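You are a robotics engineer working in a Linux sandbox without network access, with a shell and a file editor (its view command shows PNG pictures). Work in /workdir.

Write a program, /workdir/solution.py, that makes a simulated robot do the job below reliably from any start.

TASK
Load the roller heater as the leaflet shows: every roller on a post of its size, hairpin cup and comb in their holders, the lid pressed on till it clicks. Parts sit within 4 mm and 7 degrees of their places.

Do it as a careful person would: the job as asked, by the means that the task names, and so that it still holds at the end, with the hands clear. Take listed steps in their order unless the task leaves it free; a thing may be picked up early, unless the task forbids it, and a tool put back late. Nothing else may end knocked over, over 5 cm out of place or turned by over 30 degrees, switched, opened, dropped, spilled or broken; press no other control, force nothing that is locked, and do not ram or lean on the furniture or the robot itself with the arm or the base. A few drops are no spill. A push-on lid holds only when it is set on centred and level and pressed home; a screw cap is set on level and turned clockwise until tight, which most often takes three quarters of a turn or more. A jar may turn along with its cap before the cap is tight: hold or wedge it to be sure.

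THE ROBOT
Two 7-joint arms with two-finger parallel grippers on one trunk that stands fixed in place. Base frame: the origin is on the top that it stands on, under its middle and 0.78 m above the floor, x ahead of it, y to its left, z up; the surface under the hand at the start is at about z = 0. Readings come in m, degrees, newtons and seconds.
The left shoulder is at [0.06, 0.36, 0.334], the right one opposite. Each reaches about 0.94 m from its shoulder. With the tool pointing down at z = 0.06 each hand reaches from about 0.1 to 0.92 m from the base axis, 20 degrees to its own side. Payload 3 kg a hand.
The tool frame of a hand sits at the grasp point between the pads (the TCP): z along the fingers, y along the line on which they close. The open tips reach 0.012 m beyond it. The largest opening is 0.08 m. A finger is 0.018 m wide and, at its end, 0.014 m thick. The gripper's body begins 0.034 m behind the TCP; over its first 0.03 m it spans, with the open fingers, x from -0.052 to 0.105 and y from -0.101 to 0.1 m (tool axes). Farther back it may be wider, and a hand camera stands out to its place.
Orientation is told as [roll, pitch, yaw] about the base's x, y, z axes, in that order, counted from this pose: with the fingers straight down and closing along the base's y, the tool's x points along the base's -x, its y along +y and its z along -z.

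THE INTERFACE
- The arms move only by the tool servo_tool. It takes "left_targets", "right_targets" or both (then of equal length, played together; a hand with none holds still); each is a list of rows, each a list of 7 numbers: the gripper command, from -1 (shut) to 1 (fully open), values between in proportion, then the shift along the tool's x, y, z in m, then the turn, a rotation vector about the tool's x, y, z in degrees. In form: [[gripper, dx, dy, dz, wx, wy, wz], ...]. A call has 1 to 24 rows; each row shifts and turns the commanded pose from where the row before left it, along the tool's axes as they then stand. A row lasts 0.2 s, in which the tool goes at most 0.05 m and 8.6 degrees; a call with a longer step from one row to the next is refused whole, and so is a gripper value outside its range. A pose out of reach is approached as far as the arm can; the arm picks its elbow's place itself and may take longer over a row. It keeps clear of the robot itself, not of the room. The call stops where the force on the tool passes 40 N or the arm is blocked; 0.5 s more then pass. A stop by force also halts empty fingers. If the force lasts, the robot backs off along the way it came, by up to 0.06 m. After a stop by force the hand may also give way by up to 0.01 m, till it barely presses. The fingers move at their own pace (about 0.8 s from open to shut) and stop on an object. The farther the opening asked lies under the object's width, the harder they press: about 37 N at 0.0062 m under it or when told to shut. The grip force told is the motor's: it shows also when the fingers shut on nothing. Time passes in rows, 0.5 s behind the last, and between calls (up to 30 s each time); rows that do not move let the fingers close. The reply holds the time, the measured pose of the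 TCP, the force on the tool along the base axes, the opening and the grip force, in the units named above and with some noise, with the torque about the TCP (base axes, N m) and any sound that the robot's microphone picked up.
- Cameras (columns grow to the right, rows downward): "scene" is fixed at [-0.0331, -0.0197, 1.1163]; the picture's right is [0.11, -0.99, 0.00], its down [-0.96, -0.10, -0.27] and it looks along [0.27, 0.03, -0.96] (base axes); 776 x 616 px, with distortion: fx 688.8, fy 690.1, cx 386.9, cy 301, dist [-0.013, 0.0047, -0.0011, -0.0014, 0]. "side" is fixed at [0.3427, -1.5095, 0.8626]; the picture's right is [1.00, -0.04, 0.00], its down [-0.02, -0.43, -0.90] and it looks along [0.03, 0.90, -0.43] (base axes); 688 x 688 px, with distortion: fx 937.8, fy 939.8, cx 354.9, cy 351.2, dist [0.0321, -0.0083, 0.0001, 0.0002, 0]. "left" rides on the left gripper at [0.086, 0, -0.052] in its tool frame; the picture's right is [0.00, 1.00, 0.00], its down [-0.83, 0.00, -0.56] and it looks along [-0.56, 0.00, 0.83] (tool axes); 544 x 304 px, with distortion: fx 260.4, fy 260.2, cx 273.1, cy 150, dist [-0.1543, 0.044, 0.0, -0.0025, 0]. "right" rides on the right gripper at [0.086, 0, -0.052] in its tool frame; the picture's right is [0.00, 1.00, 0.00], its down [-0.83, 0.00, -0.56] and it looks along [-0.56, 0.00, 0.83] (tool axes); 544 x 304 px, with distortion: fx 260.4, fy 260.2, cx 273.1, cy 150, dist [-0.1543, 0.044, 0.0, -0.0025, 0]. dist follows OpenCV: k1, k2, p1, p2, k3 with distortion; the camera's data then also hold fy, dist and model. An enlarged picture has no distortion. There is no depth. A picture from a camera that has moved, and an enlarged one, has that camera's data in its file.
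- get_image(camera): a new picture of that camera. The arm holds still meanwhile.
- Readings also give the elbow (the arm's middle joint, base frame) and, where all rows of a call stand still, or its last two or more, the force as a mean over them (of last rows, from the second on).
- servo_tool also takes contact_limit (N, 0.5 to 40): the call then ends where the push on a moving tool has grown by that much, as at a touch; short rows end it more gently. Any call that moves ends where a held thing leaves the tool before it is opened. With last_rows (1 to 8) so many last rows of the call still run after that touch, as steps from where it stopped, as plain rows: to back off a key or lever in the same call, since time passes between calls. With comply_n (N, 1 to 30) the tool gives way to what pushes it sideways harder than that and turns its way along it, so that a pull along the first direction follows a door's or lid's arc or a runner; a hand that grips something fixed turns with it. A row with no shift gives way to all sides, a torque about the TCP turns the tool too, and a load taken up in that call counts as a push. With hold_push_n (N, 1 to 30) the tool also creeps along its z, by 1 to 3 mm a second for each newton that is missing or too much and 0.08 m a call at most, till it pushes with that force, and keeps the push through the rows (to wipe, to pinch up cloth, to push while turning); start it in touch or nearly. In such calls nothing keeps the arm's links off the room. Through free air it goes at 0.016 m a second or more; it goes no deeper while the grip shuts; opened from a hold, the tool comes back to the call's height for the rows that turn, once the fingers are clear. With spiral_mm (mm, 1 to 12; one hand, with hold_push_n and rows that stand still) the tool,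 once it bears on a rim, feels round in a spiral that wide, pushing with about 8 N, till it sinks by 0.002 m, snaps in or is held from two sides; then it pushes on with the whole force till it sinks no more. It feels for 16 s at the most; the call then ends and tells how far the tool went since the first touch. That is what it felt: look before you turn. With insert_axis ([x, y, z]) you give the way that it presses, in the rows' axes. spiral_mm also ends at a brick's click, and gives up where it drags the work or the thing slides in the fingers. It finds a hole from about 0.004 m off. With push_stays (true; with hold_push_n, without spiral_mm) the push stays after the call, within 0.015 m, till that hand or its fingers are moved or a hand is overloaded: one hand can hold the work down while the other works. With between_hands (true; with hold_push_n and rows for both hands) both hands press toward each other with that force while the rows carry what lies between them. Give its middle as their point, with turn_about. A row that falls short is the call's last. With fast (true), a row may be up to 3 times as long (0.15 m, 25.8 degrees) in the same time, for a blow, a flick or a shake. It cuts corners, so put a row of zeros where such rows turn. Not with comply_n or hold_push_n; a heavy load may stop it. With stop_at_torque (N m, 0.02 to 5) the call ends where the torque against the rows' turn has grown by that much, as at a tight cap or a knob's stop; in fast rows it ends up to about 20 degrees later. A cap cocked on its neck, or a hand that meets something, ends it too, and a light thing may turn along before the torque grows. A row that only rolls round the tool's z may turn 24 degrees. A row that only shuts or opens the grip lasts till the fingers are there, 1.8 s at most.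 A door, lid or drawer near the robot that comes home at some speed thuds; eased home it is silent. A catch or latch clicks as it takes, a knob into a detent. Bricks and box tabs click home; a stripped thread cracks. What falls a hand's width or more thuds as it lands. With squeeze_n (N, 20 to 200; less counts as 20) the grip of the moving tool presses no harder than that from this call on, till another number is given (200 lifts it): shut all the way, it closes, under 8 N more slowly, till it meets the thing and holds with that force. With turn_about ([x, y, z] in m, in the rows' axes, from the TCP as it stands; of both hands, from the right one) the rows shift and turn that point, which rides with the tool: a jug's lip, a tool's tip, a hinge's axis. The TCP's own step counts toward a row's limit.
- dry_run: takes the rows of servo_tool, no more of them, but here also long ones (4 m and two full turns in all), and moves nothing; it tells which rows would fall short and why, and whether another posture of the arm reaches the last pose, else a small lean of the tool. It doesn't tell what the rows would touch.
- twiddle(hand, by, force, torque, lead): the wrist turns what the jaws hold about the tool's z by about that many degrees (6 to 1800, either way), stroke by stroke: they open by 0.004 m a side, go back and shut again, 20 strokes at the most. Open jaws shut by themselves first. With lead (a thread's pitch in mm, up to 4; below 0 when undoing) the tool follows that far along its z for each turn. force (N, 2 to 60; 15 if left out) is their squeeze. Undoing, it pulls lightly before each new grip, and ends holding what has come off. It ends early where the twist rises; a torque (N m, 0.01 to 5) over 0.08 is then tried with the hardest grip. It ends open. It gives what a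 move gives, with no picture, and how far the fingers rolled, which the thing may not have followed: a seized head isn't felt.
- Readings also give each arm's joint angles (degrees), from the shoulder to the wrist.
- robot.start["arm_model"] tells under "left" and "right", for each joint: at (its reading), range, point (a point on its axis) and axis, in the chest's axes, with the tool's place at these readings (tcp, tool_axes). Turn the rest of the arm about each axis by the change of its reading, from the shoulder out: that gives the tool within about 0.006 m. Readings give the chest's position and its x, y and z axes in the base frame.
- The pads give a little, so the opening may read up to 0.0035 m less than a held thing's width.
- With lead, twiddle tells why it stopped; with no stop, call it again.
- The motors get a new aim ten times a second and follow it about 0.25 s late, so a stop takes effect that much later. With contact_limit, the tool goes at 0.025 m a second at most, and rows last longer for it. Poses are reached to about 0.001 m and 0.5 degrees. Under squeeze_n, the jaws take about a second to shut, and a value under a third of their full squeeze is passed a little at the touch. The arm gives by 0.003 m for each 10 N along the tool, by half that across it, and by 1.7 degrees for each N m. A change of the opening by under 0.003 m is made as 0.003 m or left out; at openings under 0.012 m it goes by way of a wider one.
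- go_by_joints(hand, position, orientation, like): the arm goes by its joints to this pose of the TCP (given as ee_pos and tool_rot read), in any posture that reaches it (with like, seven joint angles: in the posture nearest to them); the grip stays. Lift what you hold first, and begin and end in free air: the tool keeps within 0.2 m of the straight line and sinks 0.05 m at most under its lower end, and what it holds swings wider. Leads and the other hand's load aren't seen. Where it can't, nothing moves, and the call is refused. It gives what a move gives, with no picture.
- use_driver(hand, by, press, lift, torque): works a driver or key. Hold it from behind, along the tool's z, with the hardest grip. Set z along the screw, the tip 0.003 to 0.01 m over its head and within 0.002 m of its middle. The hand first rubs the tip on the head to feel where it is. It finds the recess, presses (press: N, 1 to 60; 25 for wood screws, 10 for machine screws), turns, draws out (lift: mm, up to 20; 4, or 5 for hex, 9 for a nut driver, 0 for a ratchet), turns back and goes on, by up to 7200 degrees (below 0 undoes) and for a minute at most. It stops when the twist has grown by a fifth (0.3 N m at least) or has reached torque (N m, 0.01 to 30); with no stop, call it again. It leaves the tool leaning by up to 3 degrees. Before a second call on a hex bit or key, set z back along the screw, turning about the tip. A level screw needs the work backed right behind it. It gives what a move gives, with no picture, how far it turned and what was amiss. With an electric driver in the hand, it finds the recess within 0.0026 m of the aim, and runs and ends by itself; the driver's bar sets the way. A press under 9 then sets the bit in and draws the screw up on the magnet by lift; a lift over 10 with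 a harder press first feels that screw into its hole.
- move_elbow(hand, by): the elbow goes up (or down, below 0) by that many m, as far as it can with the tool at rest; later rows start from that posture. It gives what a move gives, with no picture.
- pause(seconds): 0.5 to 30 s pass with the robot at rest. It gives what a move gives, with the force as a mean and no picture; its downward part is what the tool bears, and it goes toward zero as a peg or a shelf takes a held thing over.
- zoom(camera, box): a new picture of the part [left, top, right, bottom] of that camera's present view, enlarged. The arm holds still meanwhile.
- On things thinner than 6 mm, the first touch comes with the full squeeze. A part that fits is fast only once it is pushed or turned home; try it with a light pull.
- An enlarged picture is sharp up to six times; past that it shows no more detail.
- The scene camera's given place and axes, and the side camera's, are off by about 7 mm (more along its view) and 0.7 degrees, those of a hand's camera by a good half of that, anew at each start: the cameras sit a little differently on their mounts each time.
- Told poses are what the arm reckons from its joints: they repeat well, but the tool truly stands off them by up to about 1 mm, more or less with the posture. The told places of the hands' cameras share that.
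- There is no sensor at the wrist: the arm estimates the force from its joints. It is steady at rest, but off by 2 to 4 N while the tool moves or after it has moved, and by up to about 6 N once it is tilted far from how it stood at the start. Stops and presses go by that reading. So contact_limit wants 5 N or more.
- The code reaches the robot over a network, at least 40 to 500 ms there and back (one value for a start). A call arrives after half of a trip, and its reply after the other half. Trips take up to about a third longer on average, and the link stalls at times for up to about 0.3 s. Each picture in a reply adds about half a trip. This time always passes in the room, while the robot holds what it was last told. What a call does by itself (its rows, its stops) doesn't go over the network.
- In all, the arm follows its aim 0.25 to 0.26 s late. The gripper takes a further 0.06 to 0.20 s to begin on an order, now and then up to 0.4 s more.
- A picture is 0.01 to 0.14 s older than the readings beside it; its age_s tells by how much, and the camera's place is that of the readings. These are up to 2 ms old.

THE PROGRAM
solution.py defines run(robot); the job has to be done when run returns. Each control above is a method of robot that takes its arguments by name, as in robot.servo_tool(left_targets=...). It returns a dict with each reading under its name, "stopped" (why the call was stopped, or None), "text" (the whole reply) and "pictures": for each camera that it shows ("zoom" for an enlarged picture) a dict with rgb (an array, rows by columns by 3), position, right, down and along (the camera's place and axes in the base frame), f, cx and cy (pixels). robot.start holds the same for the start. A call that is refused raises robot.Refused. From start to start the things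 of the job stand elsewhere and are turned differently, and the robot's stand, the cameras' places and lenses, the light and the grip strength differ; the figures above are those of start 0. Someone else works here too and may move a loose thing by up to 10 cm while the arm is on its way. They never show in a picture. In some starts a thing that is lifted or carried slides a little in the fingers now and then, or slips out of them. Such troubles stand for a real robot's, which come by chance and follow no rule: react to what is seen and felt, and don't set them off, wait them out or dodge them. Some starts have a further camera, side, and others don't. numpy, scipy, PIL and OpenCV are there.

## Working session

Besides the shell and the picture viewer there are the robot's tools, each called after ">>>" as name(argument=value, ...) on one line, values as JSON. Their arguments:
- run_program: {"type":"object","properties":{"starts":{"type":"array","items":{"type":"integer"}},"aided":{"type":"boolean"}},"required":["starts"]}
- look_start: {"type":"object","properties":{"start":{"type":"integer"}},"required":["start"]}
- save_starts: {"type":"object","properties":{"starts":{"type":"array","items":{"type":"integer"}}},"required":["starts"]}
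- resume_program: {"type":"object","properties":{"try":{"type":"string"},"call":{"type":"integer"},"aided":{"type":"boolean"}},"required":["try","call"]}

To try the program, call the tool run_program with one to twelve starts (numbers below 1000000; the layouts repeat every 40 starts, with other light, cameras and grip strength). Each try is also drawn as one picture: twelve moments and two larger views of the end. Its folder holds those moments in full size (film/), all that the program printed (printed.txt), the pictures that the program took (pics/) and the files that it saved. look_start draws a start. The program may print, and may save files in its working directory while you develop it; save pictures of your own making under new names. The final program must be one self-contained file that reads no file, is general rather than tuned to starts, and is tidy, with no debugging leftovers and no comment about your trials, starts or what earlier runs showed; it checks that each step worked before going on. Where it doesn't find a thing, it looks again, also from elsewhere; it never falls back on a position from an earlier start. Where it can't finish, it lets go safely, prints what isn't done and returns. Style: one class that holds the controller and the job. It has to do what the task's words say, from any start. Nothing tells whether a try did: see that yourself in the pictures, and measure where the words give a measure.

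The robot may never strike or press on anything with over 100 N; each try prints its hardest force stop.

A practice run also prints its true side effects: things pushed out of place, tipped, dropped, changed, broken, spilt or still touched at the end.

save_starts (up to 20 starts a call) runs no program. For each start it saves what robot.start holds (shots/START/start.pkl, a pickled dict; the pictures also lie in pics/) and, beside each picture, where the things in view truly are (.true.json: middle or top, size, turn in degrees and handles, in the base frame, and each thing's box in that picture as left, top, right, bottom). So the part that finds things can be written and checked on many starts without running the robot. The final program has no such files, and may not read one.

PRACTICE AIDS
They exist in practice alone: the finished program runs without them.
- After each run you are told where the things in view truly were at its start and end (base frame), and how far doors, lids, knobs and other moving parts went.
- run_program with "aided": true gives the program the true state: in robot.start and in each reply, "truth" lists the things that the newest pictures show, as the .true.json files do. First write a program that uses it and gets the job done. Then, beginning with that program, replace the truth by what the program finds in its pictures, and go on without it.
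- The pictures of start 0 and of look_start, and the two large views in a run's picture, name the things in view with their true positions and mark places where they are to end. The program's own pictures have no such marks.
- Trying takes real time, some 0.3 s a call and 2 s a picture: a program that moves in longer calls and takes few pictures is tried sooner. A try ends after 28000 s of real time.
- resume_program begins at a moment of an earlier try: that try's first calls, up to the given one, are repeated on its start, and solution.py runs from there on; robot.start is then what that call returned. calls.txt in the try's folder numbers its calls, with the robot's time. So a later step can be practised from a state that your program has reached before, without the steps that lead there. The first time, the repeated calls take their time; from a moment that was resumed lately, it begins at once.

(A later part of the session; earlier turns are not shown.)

View /workdir/tmp/m0.png

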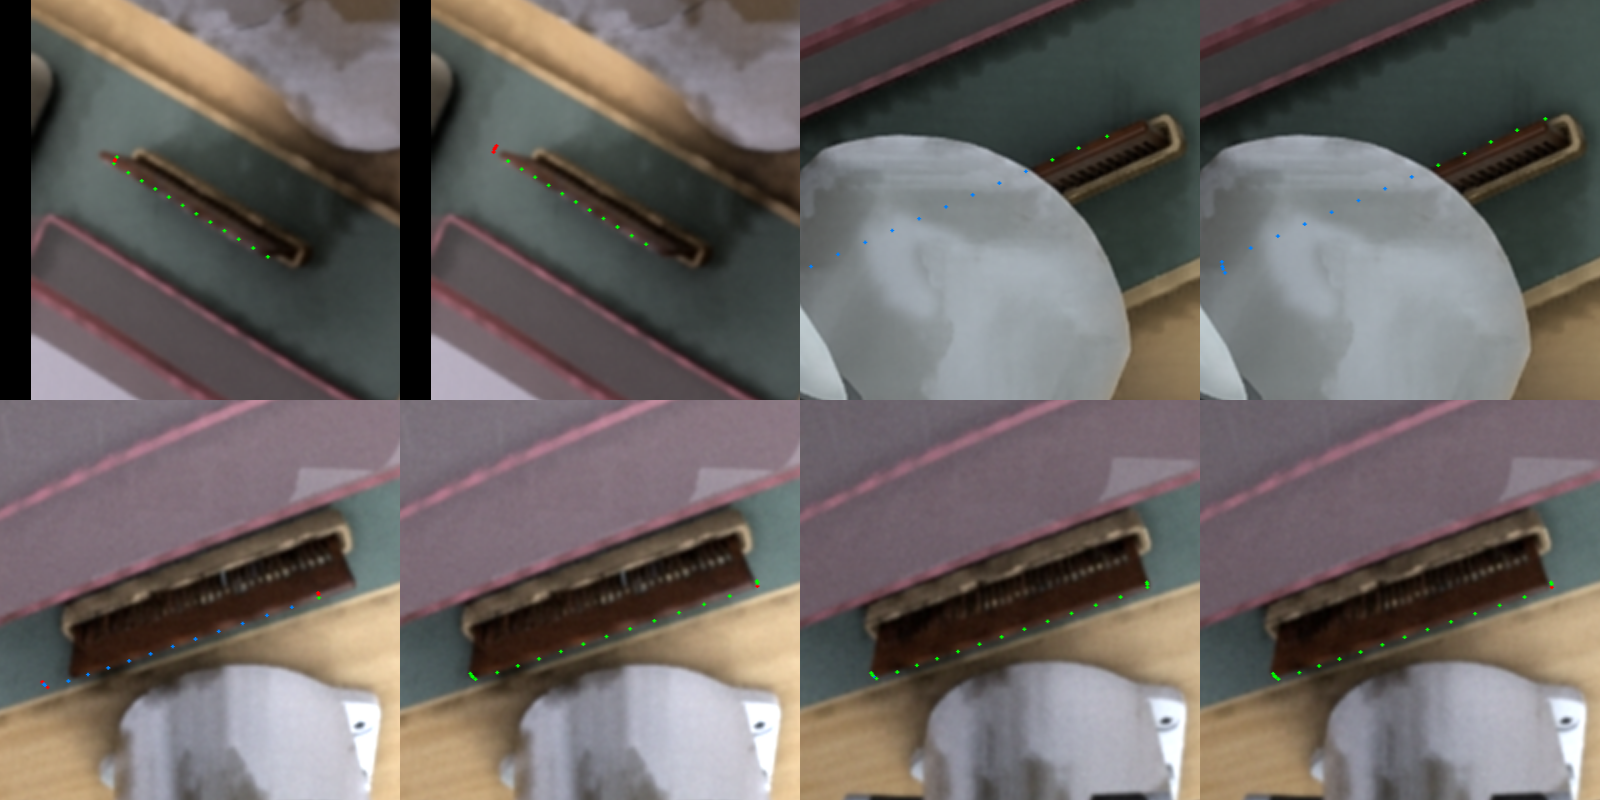

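```bash
cd /workdir; ls; wc -l src/*; cat src/a_head.py src/b_vision.py
```

```text
bak
pics
runs
shots
solution.py
src
src_015
src_old
start0
tmp
  413 src/a_head.py
  219 src/b_vision.py
  298 src/c_motion.py
  179 src/d_plan.py
  360 src/e_sight.py
  231 src/f_job.py
 1700 total
"""Load the roller heater: rollers on their posts, cup and comb in their holders, lid pressed on."""
from contextlib import suppress
from itertools import product
from types import SimpleNamespace

import cv2
import numpy as np
from numpy.linalg import inv, norm
from scipy.ndimage import gaussian_filter1d, uniform_filter
from scipy.sparse.csgraph import dijkstra
from scipy.spatial.distance import cdist
from scipy.spatial.transform import Rotation

HANDS = ("right", "left")
OTHER = {"right": "left", "left": "right"}
X, Y, Z = np.eye(3)
DOWN = np.diag([-1.0, 1.0, -1.0, 1.0])
PARKS = np.radians([[heading, -25, 0, 115, 0, 90, -35] for heading in (-35, -80, -125, 0)])
PARK = PARKS[0]
READY = np.radians([20, -15, 0, 140, 0, 50, -10])
LENS, GAZE = np.array([0.086, 0, -0.052]), np.array([-0.5, 0, 0.866])
NATURAL = np.radians([[-60, -50, -55, 0, -90, -180, -180], [110, 70, 55, 180, 90, 180, 180]])
EFFORT = np.array([0.3, 0.3, 0.7, 0.1, 0.9, 0.2, 0.3])
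MAST = np.array([(0, 0, 0.03, 0.055), (0.055, 0, 0.1, 0.03), (0, 0, 0.1, 0.035)]
                + [(0.03 - 0.3 * z, 0, z, 0.03) for z in np.arange(0.14, 0.7, 0.04)])

# Sizes in m. A thing's frame sits in the middle of its body, with z toward its top.
HALF = {
    "large": np.array([0.020, 0.020, 0.031]),
    "medium": np.array([0.016, 0.016, 0.031]),
    "small": np.array([0.0125, 0.0125, 0.031]),
    "cup": np.array([0.0225, 0.0225, 0.023]),
    "comb": np.array([0.0025, 0.060, 0.020]),
    "lid": np.array([0.083, 0.131, 0.0425]),
}
ROLLERS = ("large", "medium", "small")
ROUND = (*ROLLERS, "cup")
FLAT = ("comb", "lid")
SQUEEZE = {"cup": 25}
RELEASE = {"cup": (0, 0.005), "comb": (0, 0.003, 0.006), "lid": (0,)}
# Heights over its seat at which a part enters it, and under which it is surely in; the default is for rollers.
ENTRY = {"cup": (0.012, 0.007), "lid": (0.075, 0.016)}
# Where a part is tried when it catches on its seat's rim, in steps of its play there.
PLAY = {"cup": 0.0022}
SIDESTEPS = 0.001 * np.array([(0, 0), (1, 0), (-1, 0), (0, 7), (0, -7), (2, 0), (-2, 0), (3, 0), (-3, 0)])
FEELING = np.array([(0, 0), (0, 1), (0, -1), (1, 0), (-1, 0), (0, 2), (0, -2),
                    (1, 1), (-1, -1), (1, -1), (-1, 1), (0, 3), (0, -3)])
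# Turns about a lying roller's axis and heights over that axis at which it may be taken.
ROLLS = ((0, 0.001), (0, 0.006), (12, 0.004), (-12, 0.004), (12, 0.009), (-12, 0.009))
HANDLE = np.array([0.007, 0.030, 0.010])
CARRY_HEIGHT = 0.128
TIME_LIMIT = 2000
PASSING_COST, DETOUR_COST, EASY = 3, 6, 7.5
MAT, MAT_TOP, MAT_RIM = np.array([0.161, 0.440]), 0.009, 0.002

# The heater's frame sits in the middle of its foot, with x toward the large posts.
BASE = np.array([0.110, 0.140, 0.034])
DECK_AT, DECK = np.array([0.022, 0.0]), np.array([0.0785, 0.1265, 0.041])
POST_TOP, RING_TOP, SLOT_TOP = 0.085, 0.053, 0.048
POST_RADIUS = {"large": 0.012, "medium": 0.009, "small": 0.0063}
SEATS = {
    "large": [(0.072, y, 0.041) for y in (0.093, 0.031, -0.031, -0.093)],
    "medium": [(0.018, y, 0.041) for y in (0.093, 0.036, -0.021)],
    "small": [(-0.033, y, 0.041) for y in (0.093, 0.036, -0.021)],
    "cup": [(-0.008, -0.086, 0.041)],
    "comb": [(-0.086, 0.045, 0.034)],
    "lid": [(0.022, 0.0, 0.034)],
}


class Setback(Exception):
    """A step did not go as planned; the job looks again and starts that step anew."""


# ---------------------------------------------------------------- geometry

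def turn(axis, angle):
    """Rotation matrices about a unit axis, for one angle or an array of them."""
    k = np.cross(np.eye(3), axis)
    angle = np.asarray(angle, float)[..., None, None]
    return np.eye(3) + np.sin(angle) * k + (1 - np.cos(angle)) * (k @ k)


def apply(rot, vec):
    return (rot @ vec[..., None])[..., 0]


def back(rot):
    return rot.swapaxes(-1, -2)


def dot(a, b):
    return (a * b).sum(-1)


def unit(vec):
    return vec / (norm(vec, axis=-1, keepdims=True) + 1e-12)


def pose(place, rot=np.eye(3)):
    out = np.eye(4)
    out[:3, :3], out[:3, 3] = rot, place
    return out


def spun(degrees, axis=Z):
    return pose(np.zeros(3), turn(axis, np.radians(degrees)))


def moved(frame, shift):
    return pose(shift) @ frame


def place_points(frame, points):
    return np.asarray(points) @ back(frame[..., :3, :3]) + frame[..., None, :3, 3]


def rotvec(rot):
    return Rotation.from_matrix(rot).as_rotvec()


def apart(a, b):
    """Distance in m and angle in degrees between two frames."""
    return norm(a[:3, 3] - b[:3, 3]), np.degrees(norm(rotvec(a[:3, :3].T @ b[:3, :3])))


def between(a, b, part):
    rot = a[:3, :3] @ Rotation.from_rotvec(part * rotvec(a[:3, :3].T @ b[:3, :3])).as_matrix()
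    return pose(a[:3, 3] + part * (b[:3, 3] - a[:3, 3]), rot)


def along_axis(place, axis):
    """A frame with z along a slanting axis and y level."""
    side = unit(np.cross(Z, axis))
    return pose(place, np.column_stack([np.cross(side, axis), side, axis]))


def gap(centres, radii, solids):
    """Least distance from each set of spheres to the solids (frame, half sizes, whether round)."""
    least = np.full(centres.shape[:-2], 1.0)
    for frame, half, is_round in solids:
        d = np.abs((centres - frame[:3, 3]) @ frame[:3, :3])
        if is_round:
            d[..., 0], d[..., 1] = np.hypot(d[..., 0], d[..., 1]), -1.0
        d -= half
        out = np.maximum(d, 0)
        least = np.minimum(least, (np.sqrt(dot(out, out)) + np.minimum(d.max(-1), 0) - radii).min(-1))
    return least


def tightness(room):
    """The cost of passing things so closely."""
    return 250 * np.maximum(0, 0.012 - room) + 700 * np.maximum(0, 0.005 - room)


def sphere_gap(centres, radii, others, other_radii):
    d = cdist(centres.reshape(-1, 3), others) - other_radii
    return (d.min(1).reshape(centres.shape[:-1]) - radii).min(-1)


def hand_spheres(opening):
    """The gripper with its camera and fingers as spheres (x, y, z, radius) in the tool's frame."""
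    body = [(x, y, -0.045, 0.010) for x in (-0.01, 0.01) for y in np.linspace(-0.091, 0.091, 14)]
    body += [(0, y, -0.076, 0.028) for y in np.linspace(-0.074, 0.074, 8)]
    body += [(-0.041, y, z, 0.012) for y in (-0.008, 0.008) for z in (-0.057, -0.073)]
    body += [(0.0935, 0, -0.066, 0.021), (0.066, 0, -0.075, 0.01), (0.046, 0, -0.08, 0.01)]
    body += [(x, side * y, z, radius) for x in (-0.017, 0.017) for side in (-1, 1)
             for y, z, radius in ((0.04, -0.125, 0.024), (0.072, -0.12, 0.017))]
    finger = ((0.007, 0.006), (0.008, -0.002), (0.012, -0.010), (0.018, -0.019), (0.021, -0.028))
    body += [(x, side * (opening / 2 + y), z, 0.0065) for x in (-0.004, 0.004) for side in (-1, 1) for y, z in finger]
    return np.array(body)


def thing_spheres(kind):
    half = HALF[kind]
    radius = min(half.min(), 0.02)
    steps = [np.linspace(radius - h, h - radius, int(np.ceil((h - radius) / max(radius, 0.005))) + 1) for h in half]
    return np.array([(*at, radius) for at in product(*steps)])


def placed_spheres(kind, frame):
    balls = thing_spheres(kind)
    return np.column_stack([place_points(frame, balls[:, :3]), balls[:, 3]])


def thing_solids(kind, frame):
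    solids = [(frame, HALF[kind], kind in ROUND)]
    if kind == "lid":
        solids.append((frame @ pose(Z * (HALF[kind][2] + HANDLE[2])), HANDLE, False))
    return solids


def settled(kind, grip):
    """A thing's frame in the tool's once the jaws have squared and centred it."""
    flat = kind in FLAT
    axis = grip[:3, 0] if flat else grip[:3, 2]
    wanted = np.sign(axis[1]) * Y if flat or abs(axis[1]) > 0.7 else unit(axis * [1, 0, 1])
    return pose(grip[:3, 3] * [1, 0, 1], Rotation.align_vectors([wanted], [axis])[0].as_matrix() @ grip[:3, :3])


def block(frame, at, half_x, half_y, top, is_round=False):
    """A solid that rises from the frame's plane."""
    return frame @ pose([at[0], at[1], top / 2]), np.array([half_x, half_y, top / 2]), is_round


def heater_solids(frame):
    solids = [block(frame, (0, 0), *BASE), block(frame, DECK_AT, *DECK),
              block(frame, SEATS["cup"][0], 0.028, 0.028, RING_TOP, True),
              block(frame, SEATS["comb"][0], 0.007, 0.064, SLOT_TOP)]
    return solids + [block(frame, seat, radius, radius, POST_TOP, True)
                     for kind, radius in POST_RADIUS.items() for seat in SEATS[kind]]


# ---------------------------------------------------------------- grasps, as tool poses in a thing's frame

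def span(kind, grasp):
    """The width of a thing between the fingers."""
    if kind == "lid":
        return 2 * HANDLE[0]
    return 2 * HALF[kind][2 if abs(grasp[2, 1]) > 0.7 else 0]


def top_grasps(kind):
    """Grasps at a thing's top, each with its cost."""
    top, leans = HALF[kind][2], range(-60, 61, 12)
    if kind == "lid":
        return [(pose((top + 0.0145) * Z) @ spun(spin) @ DOWN, 0) for spin in (90, 270)]
    if kind == "comb":
        return [(pose(-top * Z) @ spun(roll, Y) @ pose([0, offset, 2 * top - 0.003]) @ spun(spin) @ DOWN @ spun(lean, Y),
                 30 * abs(offset) + abs(roll) / 5 + abs(lean) / 20)
                for offset, roll, spin, lean in product(np.linspace(-0.052, 0.052, 7), (0, 8, -8), (90, 270), leans)]
    return [(pose((top - 0.011) * Z) @ spun(spin) @ DOWN @ spun(lean, Y), abs(lean) / 15)
            for spin, lean in product(range(0, 360, 15), leans)]


def from_above(kind, frame, rise=0.001):
    """The tool straight over the middle of a lying roller, closing across it."""
    up = unit(frame[2, :3] * [1, 1, 0])
    return pose(max(rise, 0.0165 - HALF[kind][0]) * up, np.column_stack([Z, np.cross(-up, Z), -up]))


def grasps_on(kind, frame):
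    """Grasps from above on a thing as it stands or lies."""
    if frame[2, 2] > 0.7:
        return top_grasps(kind)
    if frame[2, 2] < -0.7:
        return [(spun(180, X) @ grasp, cost) for grasp, cost in top_grasps(kind)]
    offsets = (HALF[kind][2] - 0.012) * np.array([-1, -0.63, 0, 1])
    return [(pose(offset * Z) @ spun(roll) @ from_above(kind, frame, rise) @ spun(lean, Y) @ spun(flip),
             abs(lean) / 40 + abs(roll) / 12 + 200 * rise)
            for offset, (roll, rise), flip, lean in product(offsets, ROLLS, (0, 180), range(-45, 46, 9))]


def lengthwise_grasps(kind, frame):
    """Grasps across the end faces of a lying roller, good only for setting it down elsewhere."""
    if kind not in ROLLERS or abs(frame[2, 2]) > 0.7:
        return []
    # The pads are kept over the axis, so that they do not enter the open end.
    return [(from_above(kind, frame, 0.0075) @ spun(spin) @ spun(lean, Y), DETOUR_COST + 2.5 + abs(lean) / 40)
            for spin, lean in product((90, 270), range(-45, 46, 9))]


def can_stand(kind, grasp):
    """Whether a thing can be stood on its foot with this grasp."""
    balls = hand_spheres(span(kind, grasp))
    return grasp[2, 2] < -0.45 and (place_points(grasp, balls[:, :3])[:, 2] - balls[:, 3]).min() > 0.002 - HALF[kind][2]


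def viewpoint(target, distance, spin, lean):
    """A tool pose from which the hand's camera looks at the target."""
    return pose(target) @ spun(spin) @ DOWN @ spun(lean, Y) @ pose(-LENS - distance * GAZE)


def takeovers(kind, grasp):
    """Top grasps for a second hand that stay clear of the first one's grasp, each with its cost."""
    if kind in ("cup", "lid") or abs(grasp[2, 1]) > 0.7:
        return []
    top, first, second = HALF[kind][2], hand_spheres(span(kind, grasp)), hand_spheres(2 * HALF[kind][0] + 0.016)
    places = [pose([0, y, top - 0.003]) for y in (0, 0.02, -0.02)] if kind == "comb" else [pose((top - 0.009) * Z)]
    spins = (90, 270) if kind == "comb" else range(0, 360, 30)
    tops, leans = zip(*[(place @ spun(spin) @ DOWN @ spun(lean, Y), lean)
                        for place, spin, lean in product(places, spins, (0, 12, -12))])
    room = sphere_gap(place_points(np.array(tops), second[:, :3]), second[:, 3],
                      place_points(grasp, first[:, :3]), first[:, 3])
    return [(top, 300 * max(0, 0.016 - free) + abs(lean) / 10) for top, lean, free in zip(tops, leans, room) if free > 0.005]


# ---------------------------------------------------------------- the arms

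def make_arm(start, hand):
    """Joint axes of an arm in the base frame, and spheres that cover its links."""
    model, chest, origin = start["arm_model"][hand], np.array(start["chest axes"]), np.array(start["chest position"])
    arm = SimpleNamespace(q0=np.radians(model["at"]), limits=np.radians(model["range"]),
                          points=np.array(model["point"]) @ chest + origin, axes=unit(np.array(model["axis"]) @ chest))
    arm.tool = pose(np.array(model["tcp"]) @ chest + origin,
                    Rotation.from_matrix((np.array(model["tool_axes"]) @ chest).T).as_matrix())
    shoulder, _, upper, elbow, wrist, _, flange = arm.points
    # The arms are mirror images; these three axes are made to point toward the other arm.
    a2, a4, a6 = arm.axes[1::2] * -np.sign(shoulder[1])
    ahead = arm.tool[:3, 2]
    fore = arm.axes[4] * np.sign(arm.axes[4] @ (wrist - elbow))
    flange = flange + ahead * (ahead @ (wrist - flange))
    foot = shoulder * [1, 1, 0]
    rods = [(0, foot + 0.04 * Z - 0.085 * X, foot + 0.04 * Z - 0.01 * X, 0.085), (0, foot + 0.1 * Z, shoulder, 0.06),
            (1, shoulder - 0.16 * Z, shoulder - 0.075 * a2, 0.055),
            (2, shoulder - 0.07 * a2, shoulder + 0.07 * a2, 0.06), (2, shoulder, upper, 0.06),
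            (3, elbow - 0.06 * a4, elbow + 0.06 * a4, 0.06), (4, wrist - 0.384 * fore, wrist - 0.22 * fore, 0.06),
            (5, wrist - 0.2 * fore + 0.04 * a6, wrist - 0.08 * fore + 0.085 * a6, 0.042),
            (5, wrist + 0.08 * a6, wrist, 0.05), (6, wrist, flange, 0.048),
            (6, flange - 0.04 * ahead, flange + 0.08 * ahead, 0.045)]
    balls = [(link, a + t * (b - a), radius) for link, a, b, radius in rods
             for t in np.linspace(0, 1, int(np.ceil(norm(b - a) / 0.045)) + 1)]
    arm.link, arm.centres, arm.radii = (np.array(column) for column in zip(*balls))
    return arm


def link_frames(arm, q):
    frames = [np.broadcast_to(np.eye(4), q.shape[:-1] + (4, 4))]
    for i in range(7):
        step = frames[0].copy()
        step[..., :3, :3] = turn(arm.axes[i], q[..., i] - arm.q0[i])
        step[..., :3, 3] = arm.points[i] - step[..., :3, :3] @ arm.points[i]
        frames.append(frames[-1] @ step)
    return np.stack(frames, -3)


def tool_pose(arm, q):
    return link_frames(arm, q)[..., 7, :, :] @ arm.tool


def follow(arm, q, goal):
    """The postures passed when the tool goes straight to the goal with the least joint motion."""
    begin = tool_pose(arm, q)
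    distance, angle = apart(begin, goal)
    path = [q]
    for part in np.linspace(0, 1, int(max(distance / 0.02, angle / 6)) + 2)[1:]:
        aim = between(begin, goal, part)
< truncated lines 356-386 >
... a number where there are none."""
    k, normal = outer @ inner, np.cross(outer, inner)
    alpha = (k * dot(inner, a) - dot(outer, b)) / (k * k - 1)
    beta = (k * dot(outer, b) - dot(inner, a)) / (k * k - 1)
    rest = (dot(a, a) - alpha ** 2 - beta ** 2 - 2 * alpha * beta * k) / (normal @ normal)
    gamma = sign * np.sqrt(np.where(rest >= 0, rest, np.nan))
    middle = alpha[..., None] * outer + beta[..., None] * inner + gamma[..., None] * normal
    return swing(outer, middle, b), swing(inner, a, middle)


def solutions(arm, goal, last):
    """All postures that put the tool at the goal with the last joint at one of these angles."""
    shoulder, _, _, elbow, wrist, _, flange = arm.points
    d7 = last - arm.q0[6]
    rot, undo = goal[:3, :3] @ arm.tool[:3, :3].T, turn(arm.axes[6], -d7)
    wrist_rot = rot @ undo
    reach = shoulder - goal[:3, 3] - (undo @ (wrist - flange) + flange - arm.tool[:3, 3]) @ rot.T
    fore, upper = wrist - elbow, shoulder - elbow
    cosine = (fore @ fore + upper @ upper - dot(reach, reach)) / (2 * norm(fore) * norm(upper))
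    bend = swing(arm.axes[3], fore, upper)
    d4 = bend - np.sign(bend) * np.arccos(np.where(np.abs(cosine) <= 1, cosine, np.nan))
    elbow_rot = turn(arm.axes[3], d4)
    found = []
    for wrist_sign, shoulder_sign in product((1, -1), repeat=2):
        d5, d6 = two_swings(arm.axes[4], arm.axes[5], apply(back(wrist_rot), reach), back(elbow_rot) @ upper - fore,
                            wrist_sign)
        whole = wrist_rot @ back(elbow_rot @ turn(arm.axes[4], d5) @ turn(arm.axes[5], d6))
        d1, d2 = two_swings(arm.axes[0], arm.axes[1], np.tile(arm.axes[2], (len(d7), 1)), whole @ arm.axes[2],
                            shoulder_sign)
        rest = back(turn(arm.axes[0], d1) @ turn(arm.axes[1], d2)) @ whole
        found.append(np.column_stack([d1, d2, swing(arm.axes[2], arm.axes[1], rest @ arm.axes[1]), d4, d5, d6, d7]))
    middle = arm.limits.mean(1)
    q = (np.vstack(found) + arm.q0 - middle + np.pi) % (2 * np.pi) - np.pi + middle
    return q[np.isfinite(q).all(1)]


def postures(arm, goal):
    """Natural postures that put the tool at the goal."""
    q = solutions(arm, goal, np.linspace(arm.limits[6, 0] + 0.12, arm.limits[6, 1] - 0.12, 64))
    # With the upper arm nearly upright they lie close together, and a finer sampling is needed.
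    slant = np.abs(q[:, 1]) + (np.abs(q[:, 4]) > NATURAL[1, 4])
    if slant.min(initial=1) < 0.1:
        q = np.vstack([q, solutions(arm, goal, q[slant.argmin(), 6] + np.linspace(-0.06, 0.06, 40))])
    return q[(limit_room(arm, q) > 0.05) & ((q > NATURAL[0]) & (q < NATURAL[1])).all(1)]


# ---------------------------------------------------------------- what things look like

# Each colour has a mix of red, green and blue in which it stands out, a range of hues and a least saturation.
COLOURS = {
    "pink": ((0.5, -1, 0.5), (25, 50), 0.33),
    "purple": ((0.3, -1, 0.7), (54, 92), 0.33),
    "teal": ((-1, 0.6, 0.4), (160, 192), 0.45),
    "rose": ((0.75, -1, 0.25), (0, 36), 0.2),
    "trim": ((0.5, -0.9, 0.15), (0, 36), 0.2),
    "red": ((1, -0.7, -0.3), (-25, 25), 0.3),
    "brown": ((2, -2.35, 0.25), (-46, -5), 0.22),
    "green": ((-1, 0.6, 0.4), (130, 230), 0.05),
    "white": ((0.15, 0.15, 0.15), (-90, 270), 0.0),
}
MOUNT_SPREAD = np.repeat([[0.004, 0.008], [0.008, 0.013]], 3, axis=1)
# How far a thing may differ from where it is expected, along and about the three axes (m and radians).
LEVEL = np.array([0.02, 0.02, 1e-4, 1e-4, 1e-4, 0.1])
ON_GROUND = np.array([0.01, 0.01, 0.001, 1e-4, 1e-4, 0.1])
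ROLLED = np.array([0.01, 0.01, 0.003, 0.05, 0.05, 0.2])
ROCKING = np.array([0.01, 0.01, 0.005, 0.015, 0.04, 0.1])
LEANING = np.array([0.01, 0.01, 0.005, 0.15, 0.15, 0.2])
IN_SLOT = np.array([3e-4, 0.005, 3e-4, 0.003, 1e-4, 0.003])
ASKEW = np.array([0.004, 0.005, 0.003, 0.04, 0.01, 0.04])
IN_FINGERS = np.array([0.004, 5e-4, 0.004, 0.005, 0.1, 0.005])
FOUND, SEEN = 0.6, 0.4
STILL_SEATED = {"cup": 0.36, "comb": 0.36}
HEATER, PAD = SimpleNamespace(kind="heater"), SimpleNamespace(kind="mat")
# Distance, spin and lean of the views of the heater that fit a hand camera's mount.
SIDES = ((0.32, 0, 0), (0.24, 70, -15), (0.3, 180, 15), (0.22, -70, 15), (0.26, 180, -20))
SOLID, BAND, FACE = (0, 0, 0), (0.35, 2, 2), (2, 2, 0.25)


def prism(colour, at, half, corner, low, high, limits=SOLID, hole=False, footless=False):
    """An upright piece with rounded corners.

    Its side, bottom and top show the colour when they face the eye by more than their limits."""
    half = np.broadcast_to(half, 2)
    count = 4 * int(np.clip(corner / 0.002, 1, 6))
    angles = (np.arange(count) + 0.5) * 2 * np.pi / count
    normals = np.column_stack([np.cos(angles), np.sin(angles)])
    rim = np.sign(normals) * (half - corner) + corner * normals
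    for normal in np.array([[1, 0], [0, 1], [-1, 0], [0, -1]]):
        length = np.abs(normal[::-1]) @ half - corner
        steps = np.linspace(-length, length, int(np.ceil(np.sqrt(length / 0.0005))) + 2)[1:-1]
        rim = np.vstack([rim, normal * half + steps[:, None] * normal[::-1]])
        normals = np.vstack([normals, np.tile(normal, (len(steps), 1))])
    rim, normals = (np.pad(flat, ((0, 0), (0, 1))) for flat in (rim + at[:2], -normals if hole else normals))
    return SimpleNamespace(colour=colour, middle=np.array([*at[:2], high]), rim=rim, normals=normals, low=low, high=high,
                           limits=limits, footless=footless, tall=high - low > 0.03)


def roller_look(colour, disc, barrel):
    return [prism(colour, (0, 0), disc, disc, 0.0313, 0.0313, FACE),
            prism(colour, (0, 0), barrel, barrel, -0.025, 0.0255, BAND)]


LOOKS = {
    "large": roller_look("pink", 0.0137, 0.0188),
    "medium": roller_look("purple", 0.0109, 0.0148),
    "small": roller_look("teal", 0.0083, 0.0112),
    "cup": [prism("rose", (0, 0), 0.0224, 0.0224, -0.021, 0.0228)],
    "comb": [prism("brown", (0, 0), (0.0023, 0.0597), 0.001, -0.005, 0.019, (0.1, 0, 0), footless=True)],
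    "lid": [prism("rose", (0, 0), (0.007, 0.0305), 0.005, 0.038, 0.057),
            prism("rose", (0, 0), (0.0825, 0.131), 0.008, -0.0415, 0.0355)],
    "heater": [prism("red", (-0.086, -0.107), 0.0059, 0.0059, 0.0344, 0.0344, FACE),
               prism("white", (0, 0), BASE[:2], 0.015, 0.008, 0.0315),
               prism("trim", SEATS["comb"][0], (0.0063, 0.064), 0.001, 0.0345, SLOT_TOP),
               prism("trim", SEATS["cup"][0], 0.0273, 0.0273, 0.0415, RING_TOP),
               prism("trim", SEATS["cup"][0], 0.0242, 0.0242, 0.0415, 0.0517, hole=True)],
    "mat": [prism("green", (0, 0), MAT - 0.004, 0.001, 0, 0, FACE)],
}


def contour(kind, frames, eye):
    """Where the colours of a thing end as seen from the eye: points, outward directions, which of them show, pieces."""
    eye = apply(back(frames[..., :3, :3]), eye - frames[..., :3, 3])[..., None, :]
    edges = []
    for index, piece in enumerate(LOOKS[kind]):
        for height, cap, limit in ((piece.low, -Z, piece.limits[1]), (piece.high, Z, piece.limits[2]))[piece.footless:]:
            points = piece.rim + height * Z
            sight = unit(eye - points)
            side = dot(sight, piece.normals) > piece.limits[0]
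            edges.append((points, np.cross(Z, piece.normals), np.where(side[..., None], cap, piece.normals),
                          side != (sight @ cap > limit), index))
        if piece.tall:
            ray, inward = (piece.rim - eye) * [1, 1, 0], piece.middle - eye
            bearing = np.cross(inward, ray)[..., 2] / (dot(inward, ray) + 1e-12)
            ends = np.repeat(np.stack([bearing.argmin(-1), bearing.argmax(-1)], -1), 5, -1)
            points = piece.rim[ends] + np.tile(np.linspace(piece.low, piece.high, 7)[1:-1], 2)[:, None] * Z
            beside = (dot(ray, piece.normals) < 0).any(-1, keepdims=True) & (np.abs(unit(eye - points)[..., 2]) < 0.92)
            edges.append((points, Z, piece.rim[ends] - piece.middle * [1, 1, 0], beside, index))
    points, tangents, outward = (np.concatenate([np.broadcast_to(edge[k], edge[3].shape + (3,)) for edge in edges], -2)
                                 for k in range(3))
    across = unit(np.cross(tangents, eye - points))
    across *= np.sign(dot(across, outward))[..., None]
    return (place_points(frames, points), across @ back(frames[..., :3, :3]), np.concatenate([e[3] for e in edges], -1),
            np.concatenate([np.full(edge[3].shape[-1], edge[4]) for edge in edges]))


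def strength(rgb, kind, pieces):
    """How strongly colours show those of a thing's pieces. The comb's is cut off, so that lighter wood drops out."""
    mixed = dot(rgb, np.array([COLOURS[piece.colour][0] for piece in LOOKS[kind]])[pieces])
    return np.maximum(mixed - np.maximum(rgb.mean(-1) - 75, 0) / 2, 0) if kind == "comb" else mixed


def has_colour(rgb, colour, share=1.0):
    _, (first, last), least = COLOURS[colour]
    red, green, blue = np.moveaxis(np.log(rgb + 6), -1, 0)
    hue = np.degrees(np.arctan2(blue - green, red - green))
    return ((hue - first) % 360 <= last - first) & (np.hypot(red - green, blue - green) >= share * least)


def tint(rgb, colour):
    return rgb @ COLOURS[colour][0] / (rgb.mean(-1) + 15)


def pixels(view, points):
    """Where points lie in a picture."""
    local = (points - view.frame[:3, 3]) @ view.frame[:3, :3]
    x, y = (local[..., k] / np.maximum(local[..., 2], 1e-3) for k in (0, 1))
    k1, k2, p1, p2, k3 = view.dist
    r2 = np.minimum(x * x + y * y, 3)
    gain = 1 + r2 * (k1 + r2 * (k2 + r2 * k3))
    x, y = np.clip(x, -3, 3), np.clip(y, -3, 3)
    bent = [x * gain + 2 * p1 * x * y + p2 * (r2 + 2 * x * x), y * gain + p1 * (r2 + 2 * y * y) + 2 * p2 * x * y]
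    return np.stack(bent, -1) * view.focus + view.centre


def colours_at(view, points):
    """The picture's colours at points, and whether these lie inside it."""
    spots = pixels(view, points).astype(np.float32)
    rgb = cv2.remap(view.rgb, spots.reshape(len(spots), -1, 2), None, cv2.INTER_LINEAR, borderMode=cv2.BORDER_REPLICATE)
    inside = ((spots > 1) & (spots < np.array(view.rgb.shape[1::-1]) - 2)).all(-1)
    return rgb.reshape(points.shape) / view.white, inside


def hidden(eye, points, balls):
    """Which points lie behind one of the spheres."""
    rays, centres = points - eye, balls[:, :3] - eye
    depth = unit(rays) @ centres.T
    return ((dot(centres, centres) - depth ** 2 < balls[:, 3] ** 2) & (depth > balls[:, 3] + 0.01)
            & (depth < norm(rays, axis=1)[:, None])).any(1)


def edge_marks(view, kind, frames, offset):
    """For each contour point of a thing at these frames: how well the picture bears it out, and the colour within."""
    points, across, shown, pieces = contour(kind, frames, view.frame[:3, 3])
    offset = np.maximum(offset, 1.2 * norm(points - view.frame[:3, 3], axis=-1, keepdims=True) / view.focus[0])
    (inner, inside), (outer, _) = (colours_at(view, points + sign * offset * across) for sign in (-1, 1))
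    contrast = (strength(inner, kind, pieces) - strength(outer, kind, pieces)) / ((inner + outer).mean(-1) / 2 + 15)
    return SimpleNamespace(points=points, shown=shown, inside=inside, pieces=pieces, inner=inner,
                           marks=np.clip(contrast / 0.08 - 0.5, 0, 1))


def edge_matches(view, kind, frame, reach, balls):
    """Contour points of a thing, each with the plane through the eye in which the picture shows that edge."""
    eye, step = view.frame[:3, 3], 0.00035
    points, across, shown, pieces = contour(kind, frame, eye)
    offsets = step * np.arange(-int(reach / step) - 6, int(reach / step) + 7)
    rgb, inside = colours_at(view, points[:, None] + offsets[:, None] * across[:, None])
    blur = max(2.0, 0.7 * norm(frame[:3, 3] - eye) / view.focus[0] / step)
    drop = -2.5 * blur * gaussian_filter1d(strength(rgb, kind, pieces[:, None]), blur, order=1, mode="nearest")
    contrast = drop / (gaussian_filter1d(rgb.mean(-1), 2 * blur, mode="nearest") + 15)
    peaks = (drop > np.roll(drop, 1, 1)) & (drop >= np.roll(drop, -1, 1)) & (np.abs(offsets) <= reach) & inside
    merit = peaks * (contrast > 0.06) * np.minimum(contrast, 0.3) * (1 - 0.6 * np.abs(offsets) / reach)
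    good = np.flatnonzero(shown & (merit.max(1) > 0) & ~hidden(eye, points, balls))
    k = merit[good].argmax(1)
    before, at, after = (drop[good, k + i] for i in (-1, 0, 1))
    found = offsets[k] + step * (after - before) / (2 * (2 * at - before - after))
    ray = unit(points[good] + found[:, None] * across[good] - eye)
    return points[good], unit(across[good] - ray * dot(ray, across[good])[:, None]), pieces[good]


def rests(kind, leaning):
    """The ways in which a thing may stand, lie or lean: frames over a ground spot, and the height of its colour there."""
    first = LOOKS[kind][0].middle
    if kind == "heater":
        return [([spun(angle) @ pose(first * [-1, -1, 0]) for angle in range(0, 360, 3)], first[2])]
    radius, _, height = HALF[kind]
    if leaning:
        middles = [(tilt, height * np.cos(tilt) + radius * np.sin(tilt)) for tilt in np.radians([25, 45, 65])]
        return [([spun(angle) @ pose(middle * Z, turn(Y, tilt)) for angle in range(0, 360, 15)], middle)
                for tilt, middle in middles]
    ways = [([spun(angle) @ pose(height * Z) for angle in (range(0, 180, 3) if kind in FLAT else [0])], height + first[2])]
    if kind in ROUND:
        ways.append(([spun(angle) @ pose(radius * Z) @ spun(90, Y) for angle in range(0, 180, 10)], 2 * radius))
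    return ways


def likely_frames(view, kind, ground, count, leaning=False):
    """The frames over a grid of ground spots at which a picture most likely shows a thing of this kind."""
    piece, found = LOOKS[kind][0], []
    window = int(np.clip(np.ptp(piece.rim[:, 0]) / 0.003, 1, 15)) | 1
    for frames, height in rests(kind, leaning):
        rgb, inside = colours_at(view, ground + height * Z)
        mask = (has_colour(rgb, piece.colour) & inside).astype(float)
        near, far = uniform_filter(mask, window), uniform_filter(mask, 3 * window + 4)
        seeds = ground[near > 0.35][np.argsort((far - near)[near > 0.35])[:min(1500, 24000 // len(frames))]]
        if not len(seeds):
            continue
        scores = []
        for frame in frames:
            placed = np.tile(frame, (len(seeds), 1, 1))
            placed[:, :3, 3] += seeds
            edge = edge_marks(view, kind, placed, 0.005 if kind in ("lid", "heater") else 0.0025)
            scores.append((edge.marks * edge.shown * edge.inside).sum(1) / np.maximum(edge.shown.sum(1), 1))
        best, turns = np.max(scores, 0), np.argmax(scores, 0)
        for _ in range(count):
            i = best.argmax()
            if best[i] > 0.25:
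                found.append(moved(frames[turns[i]], seeds[i]))
                best[norm(seeds - seeds[i], axis=1) < 0.012] = 0
    return found


def nudge(change):
    return pose(change[:3], Rotation.from_rotvec(change[3:]).as_matrix())
```

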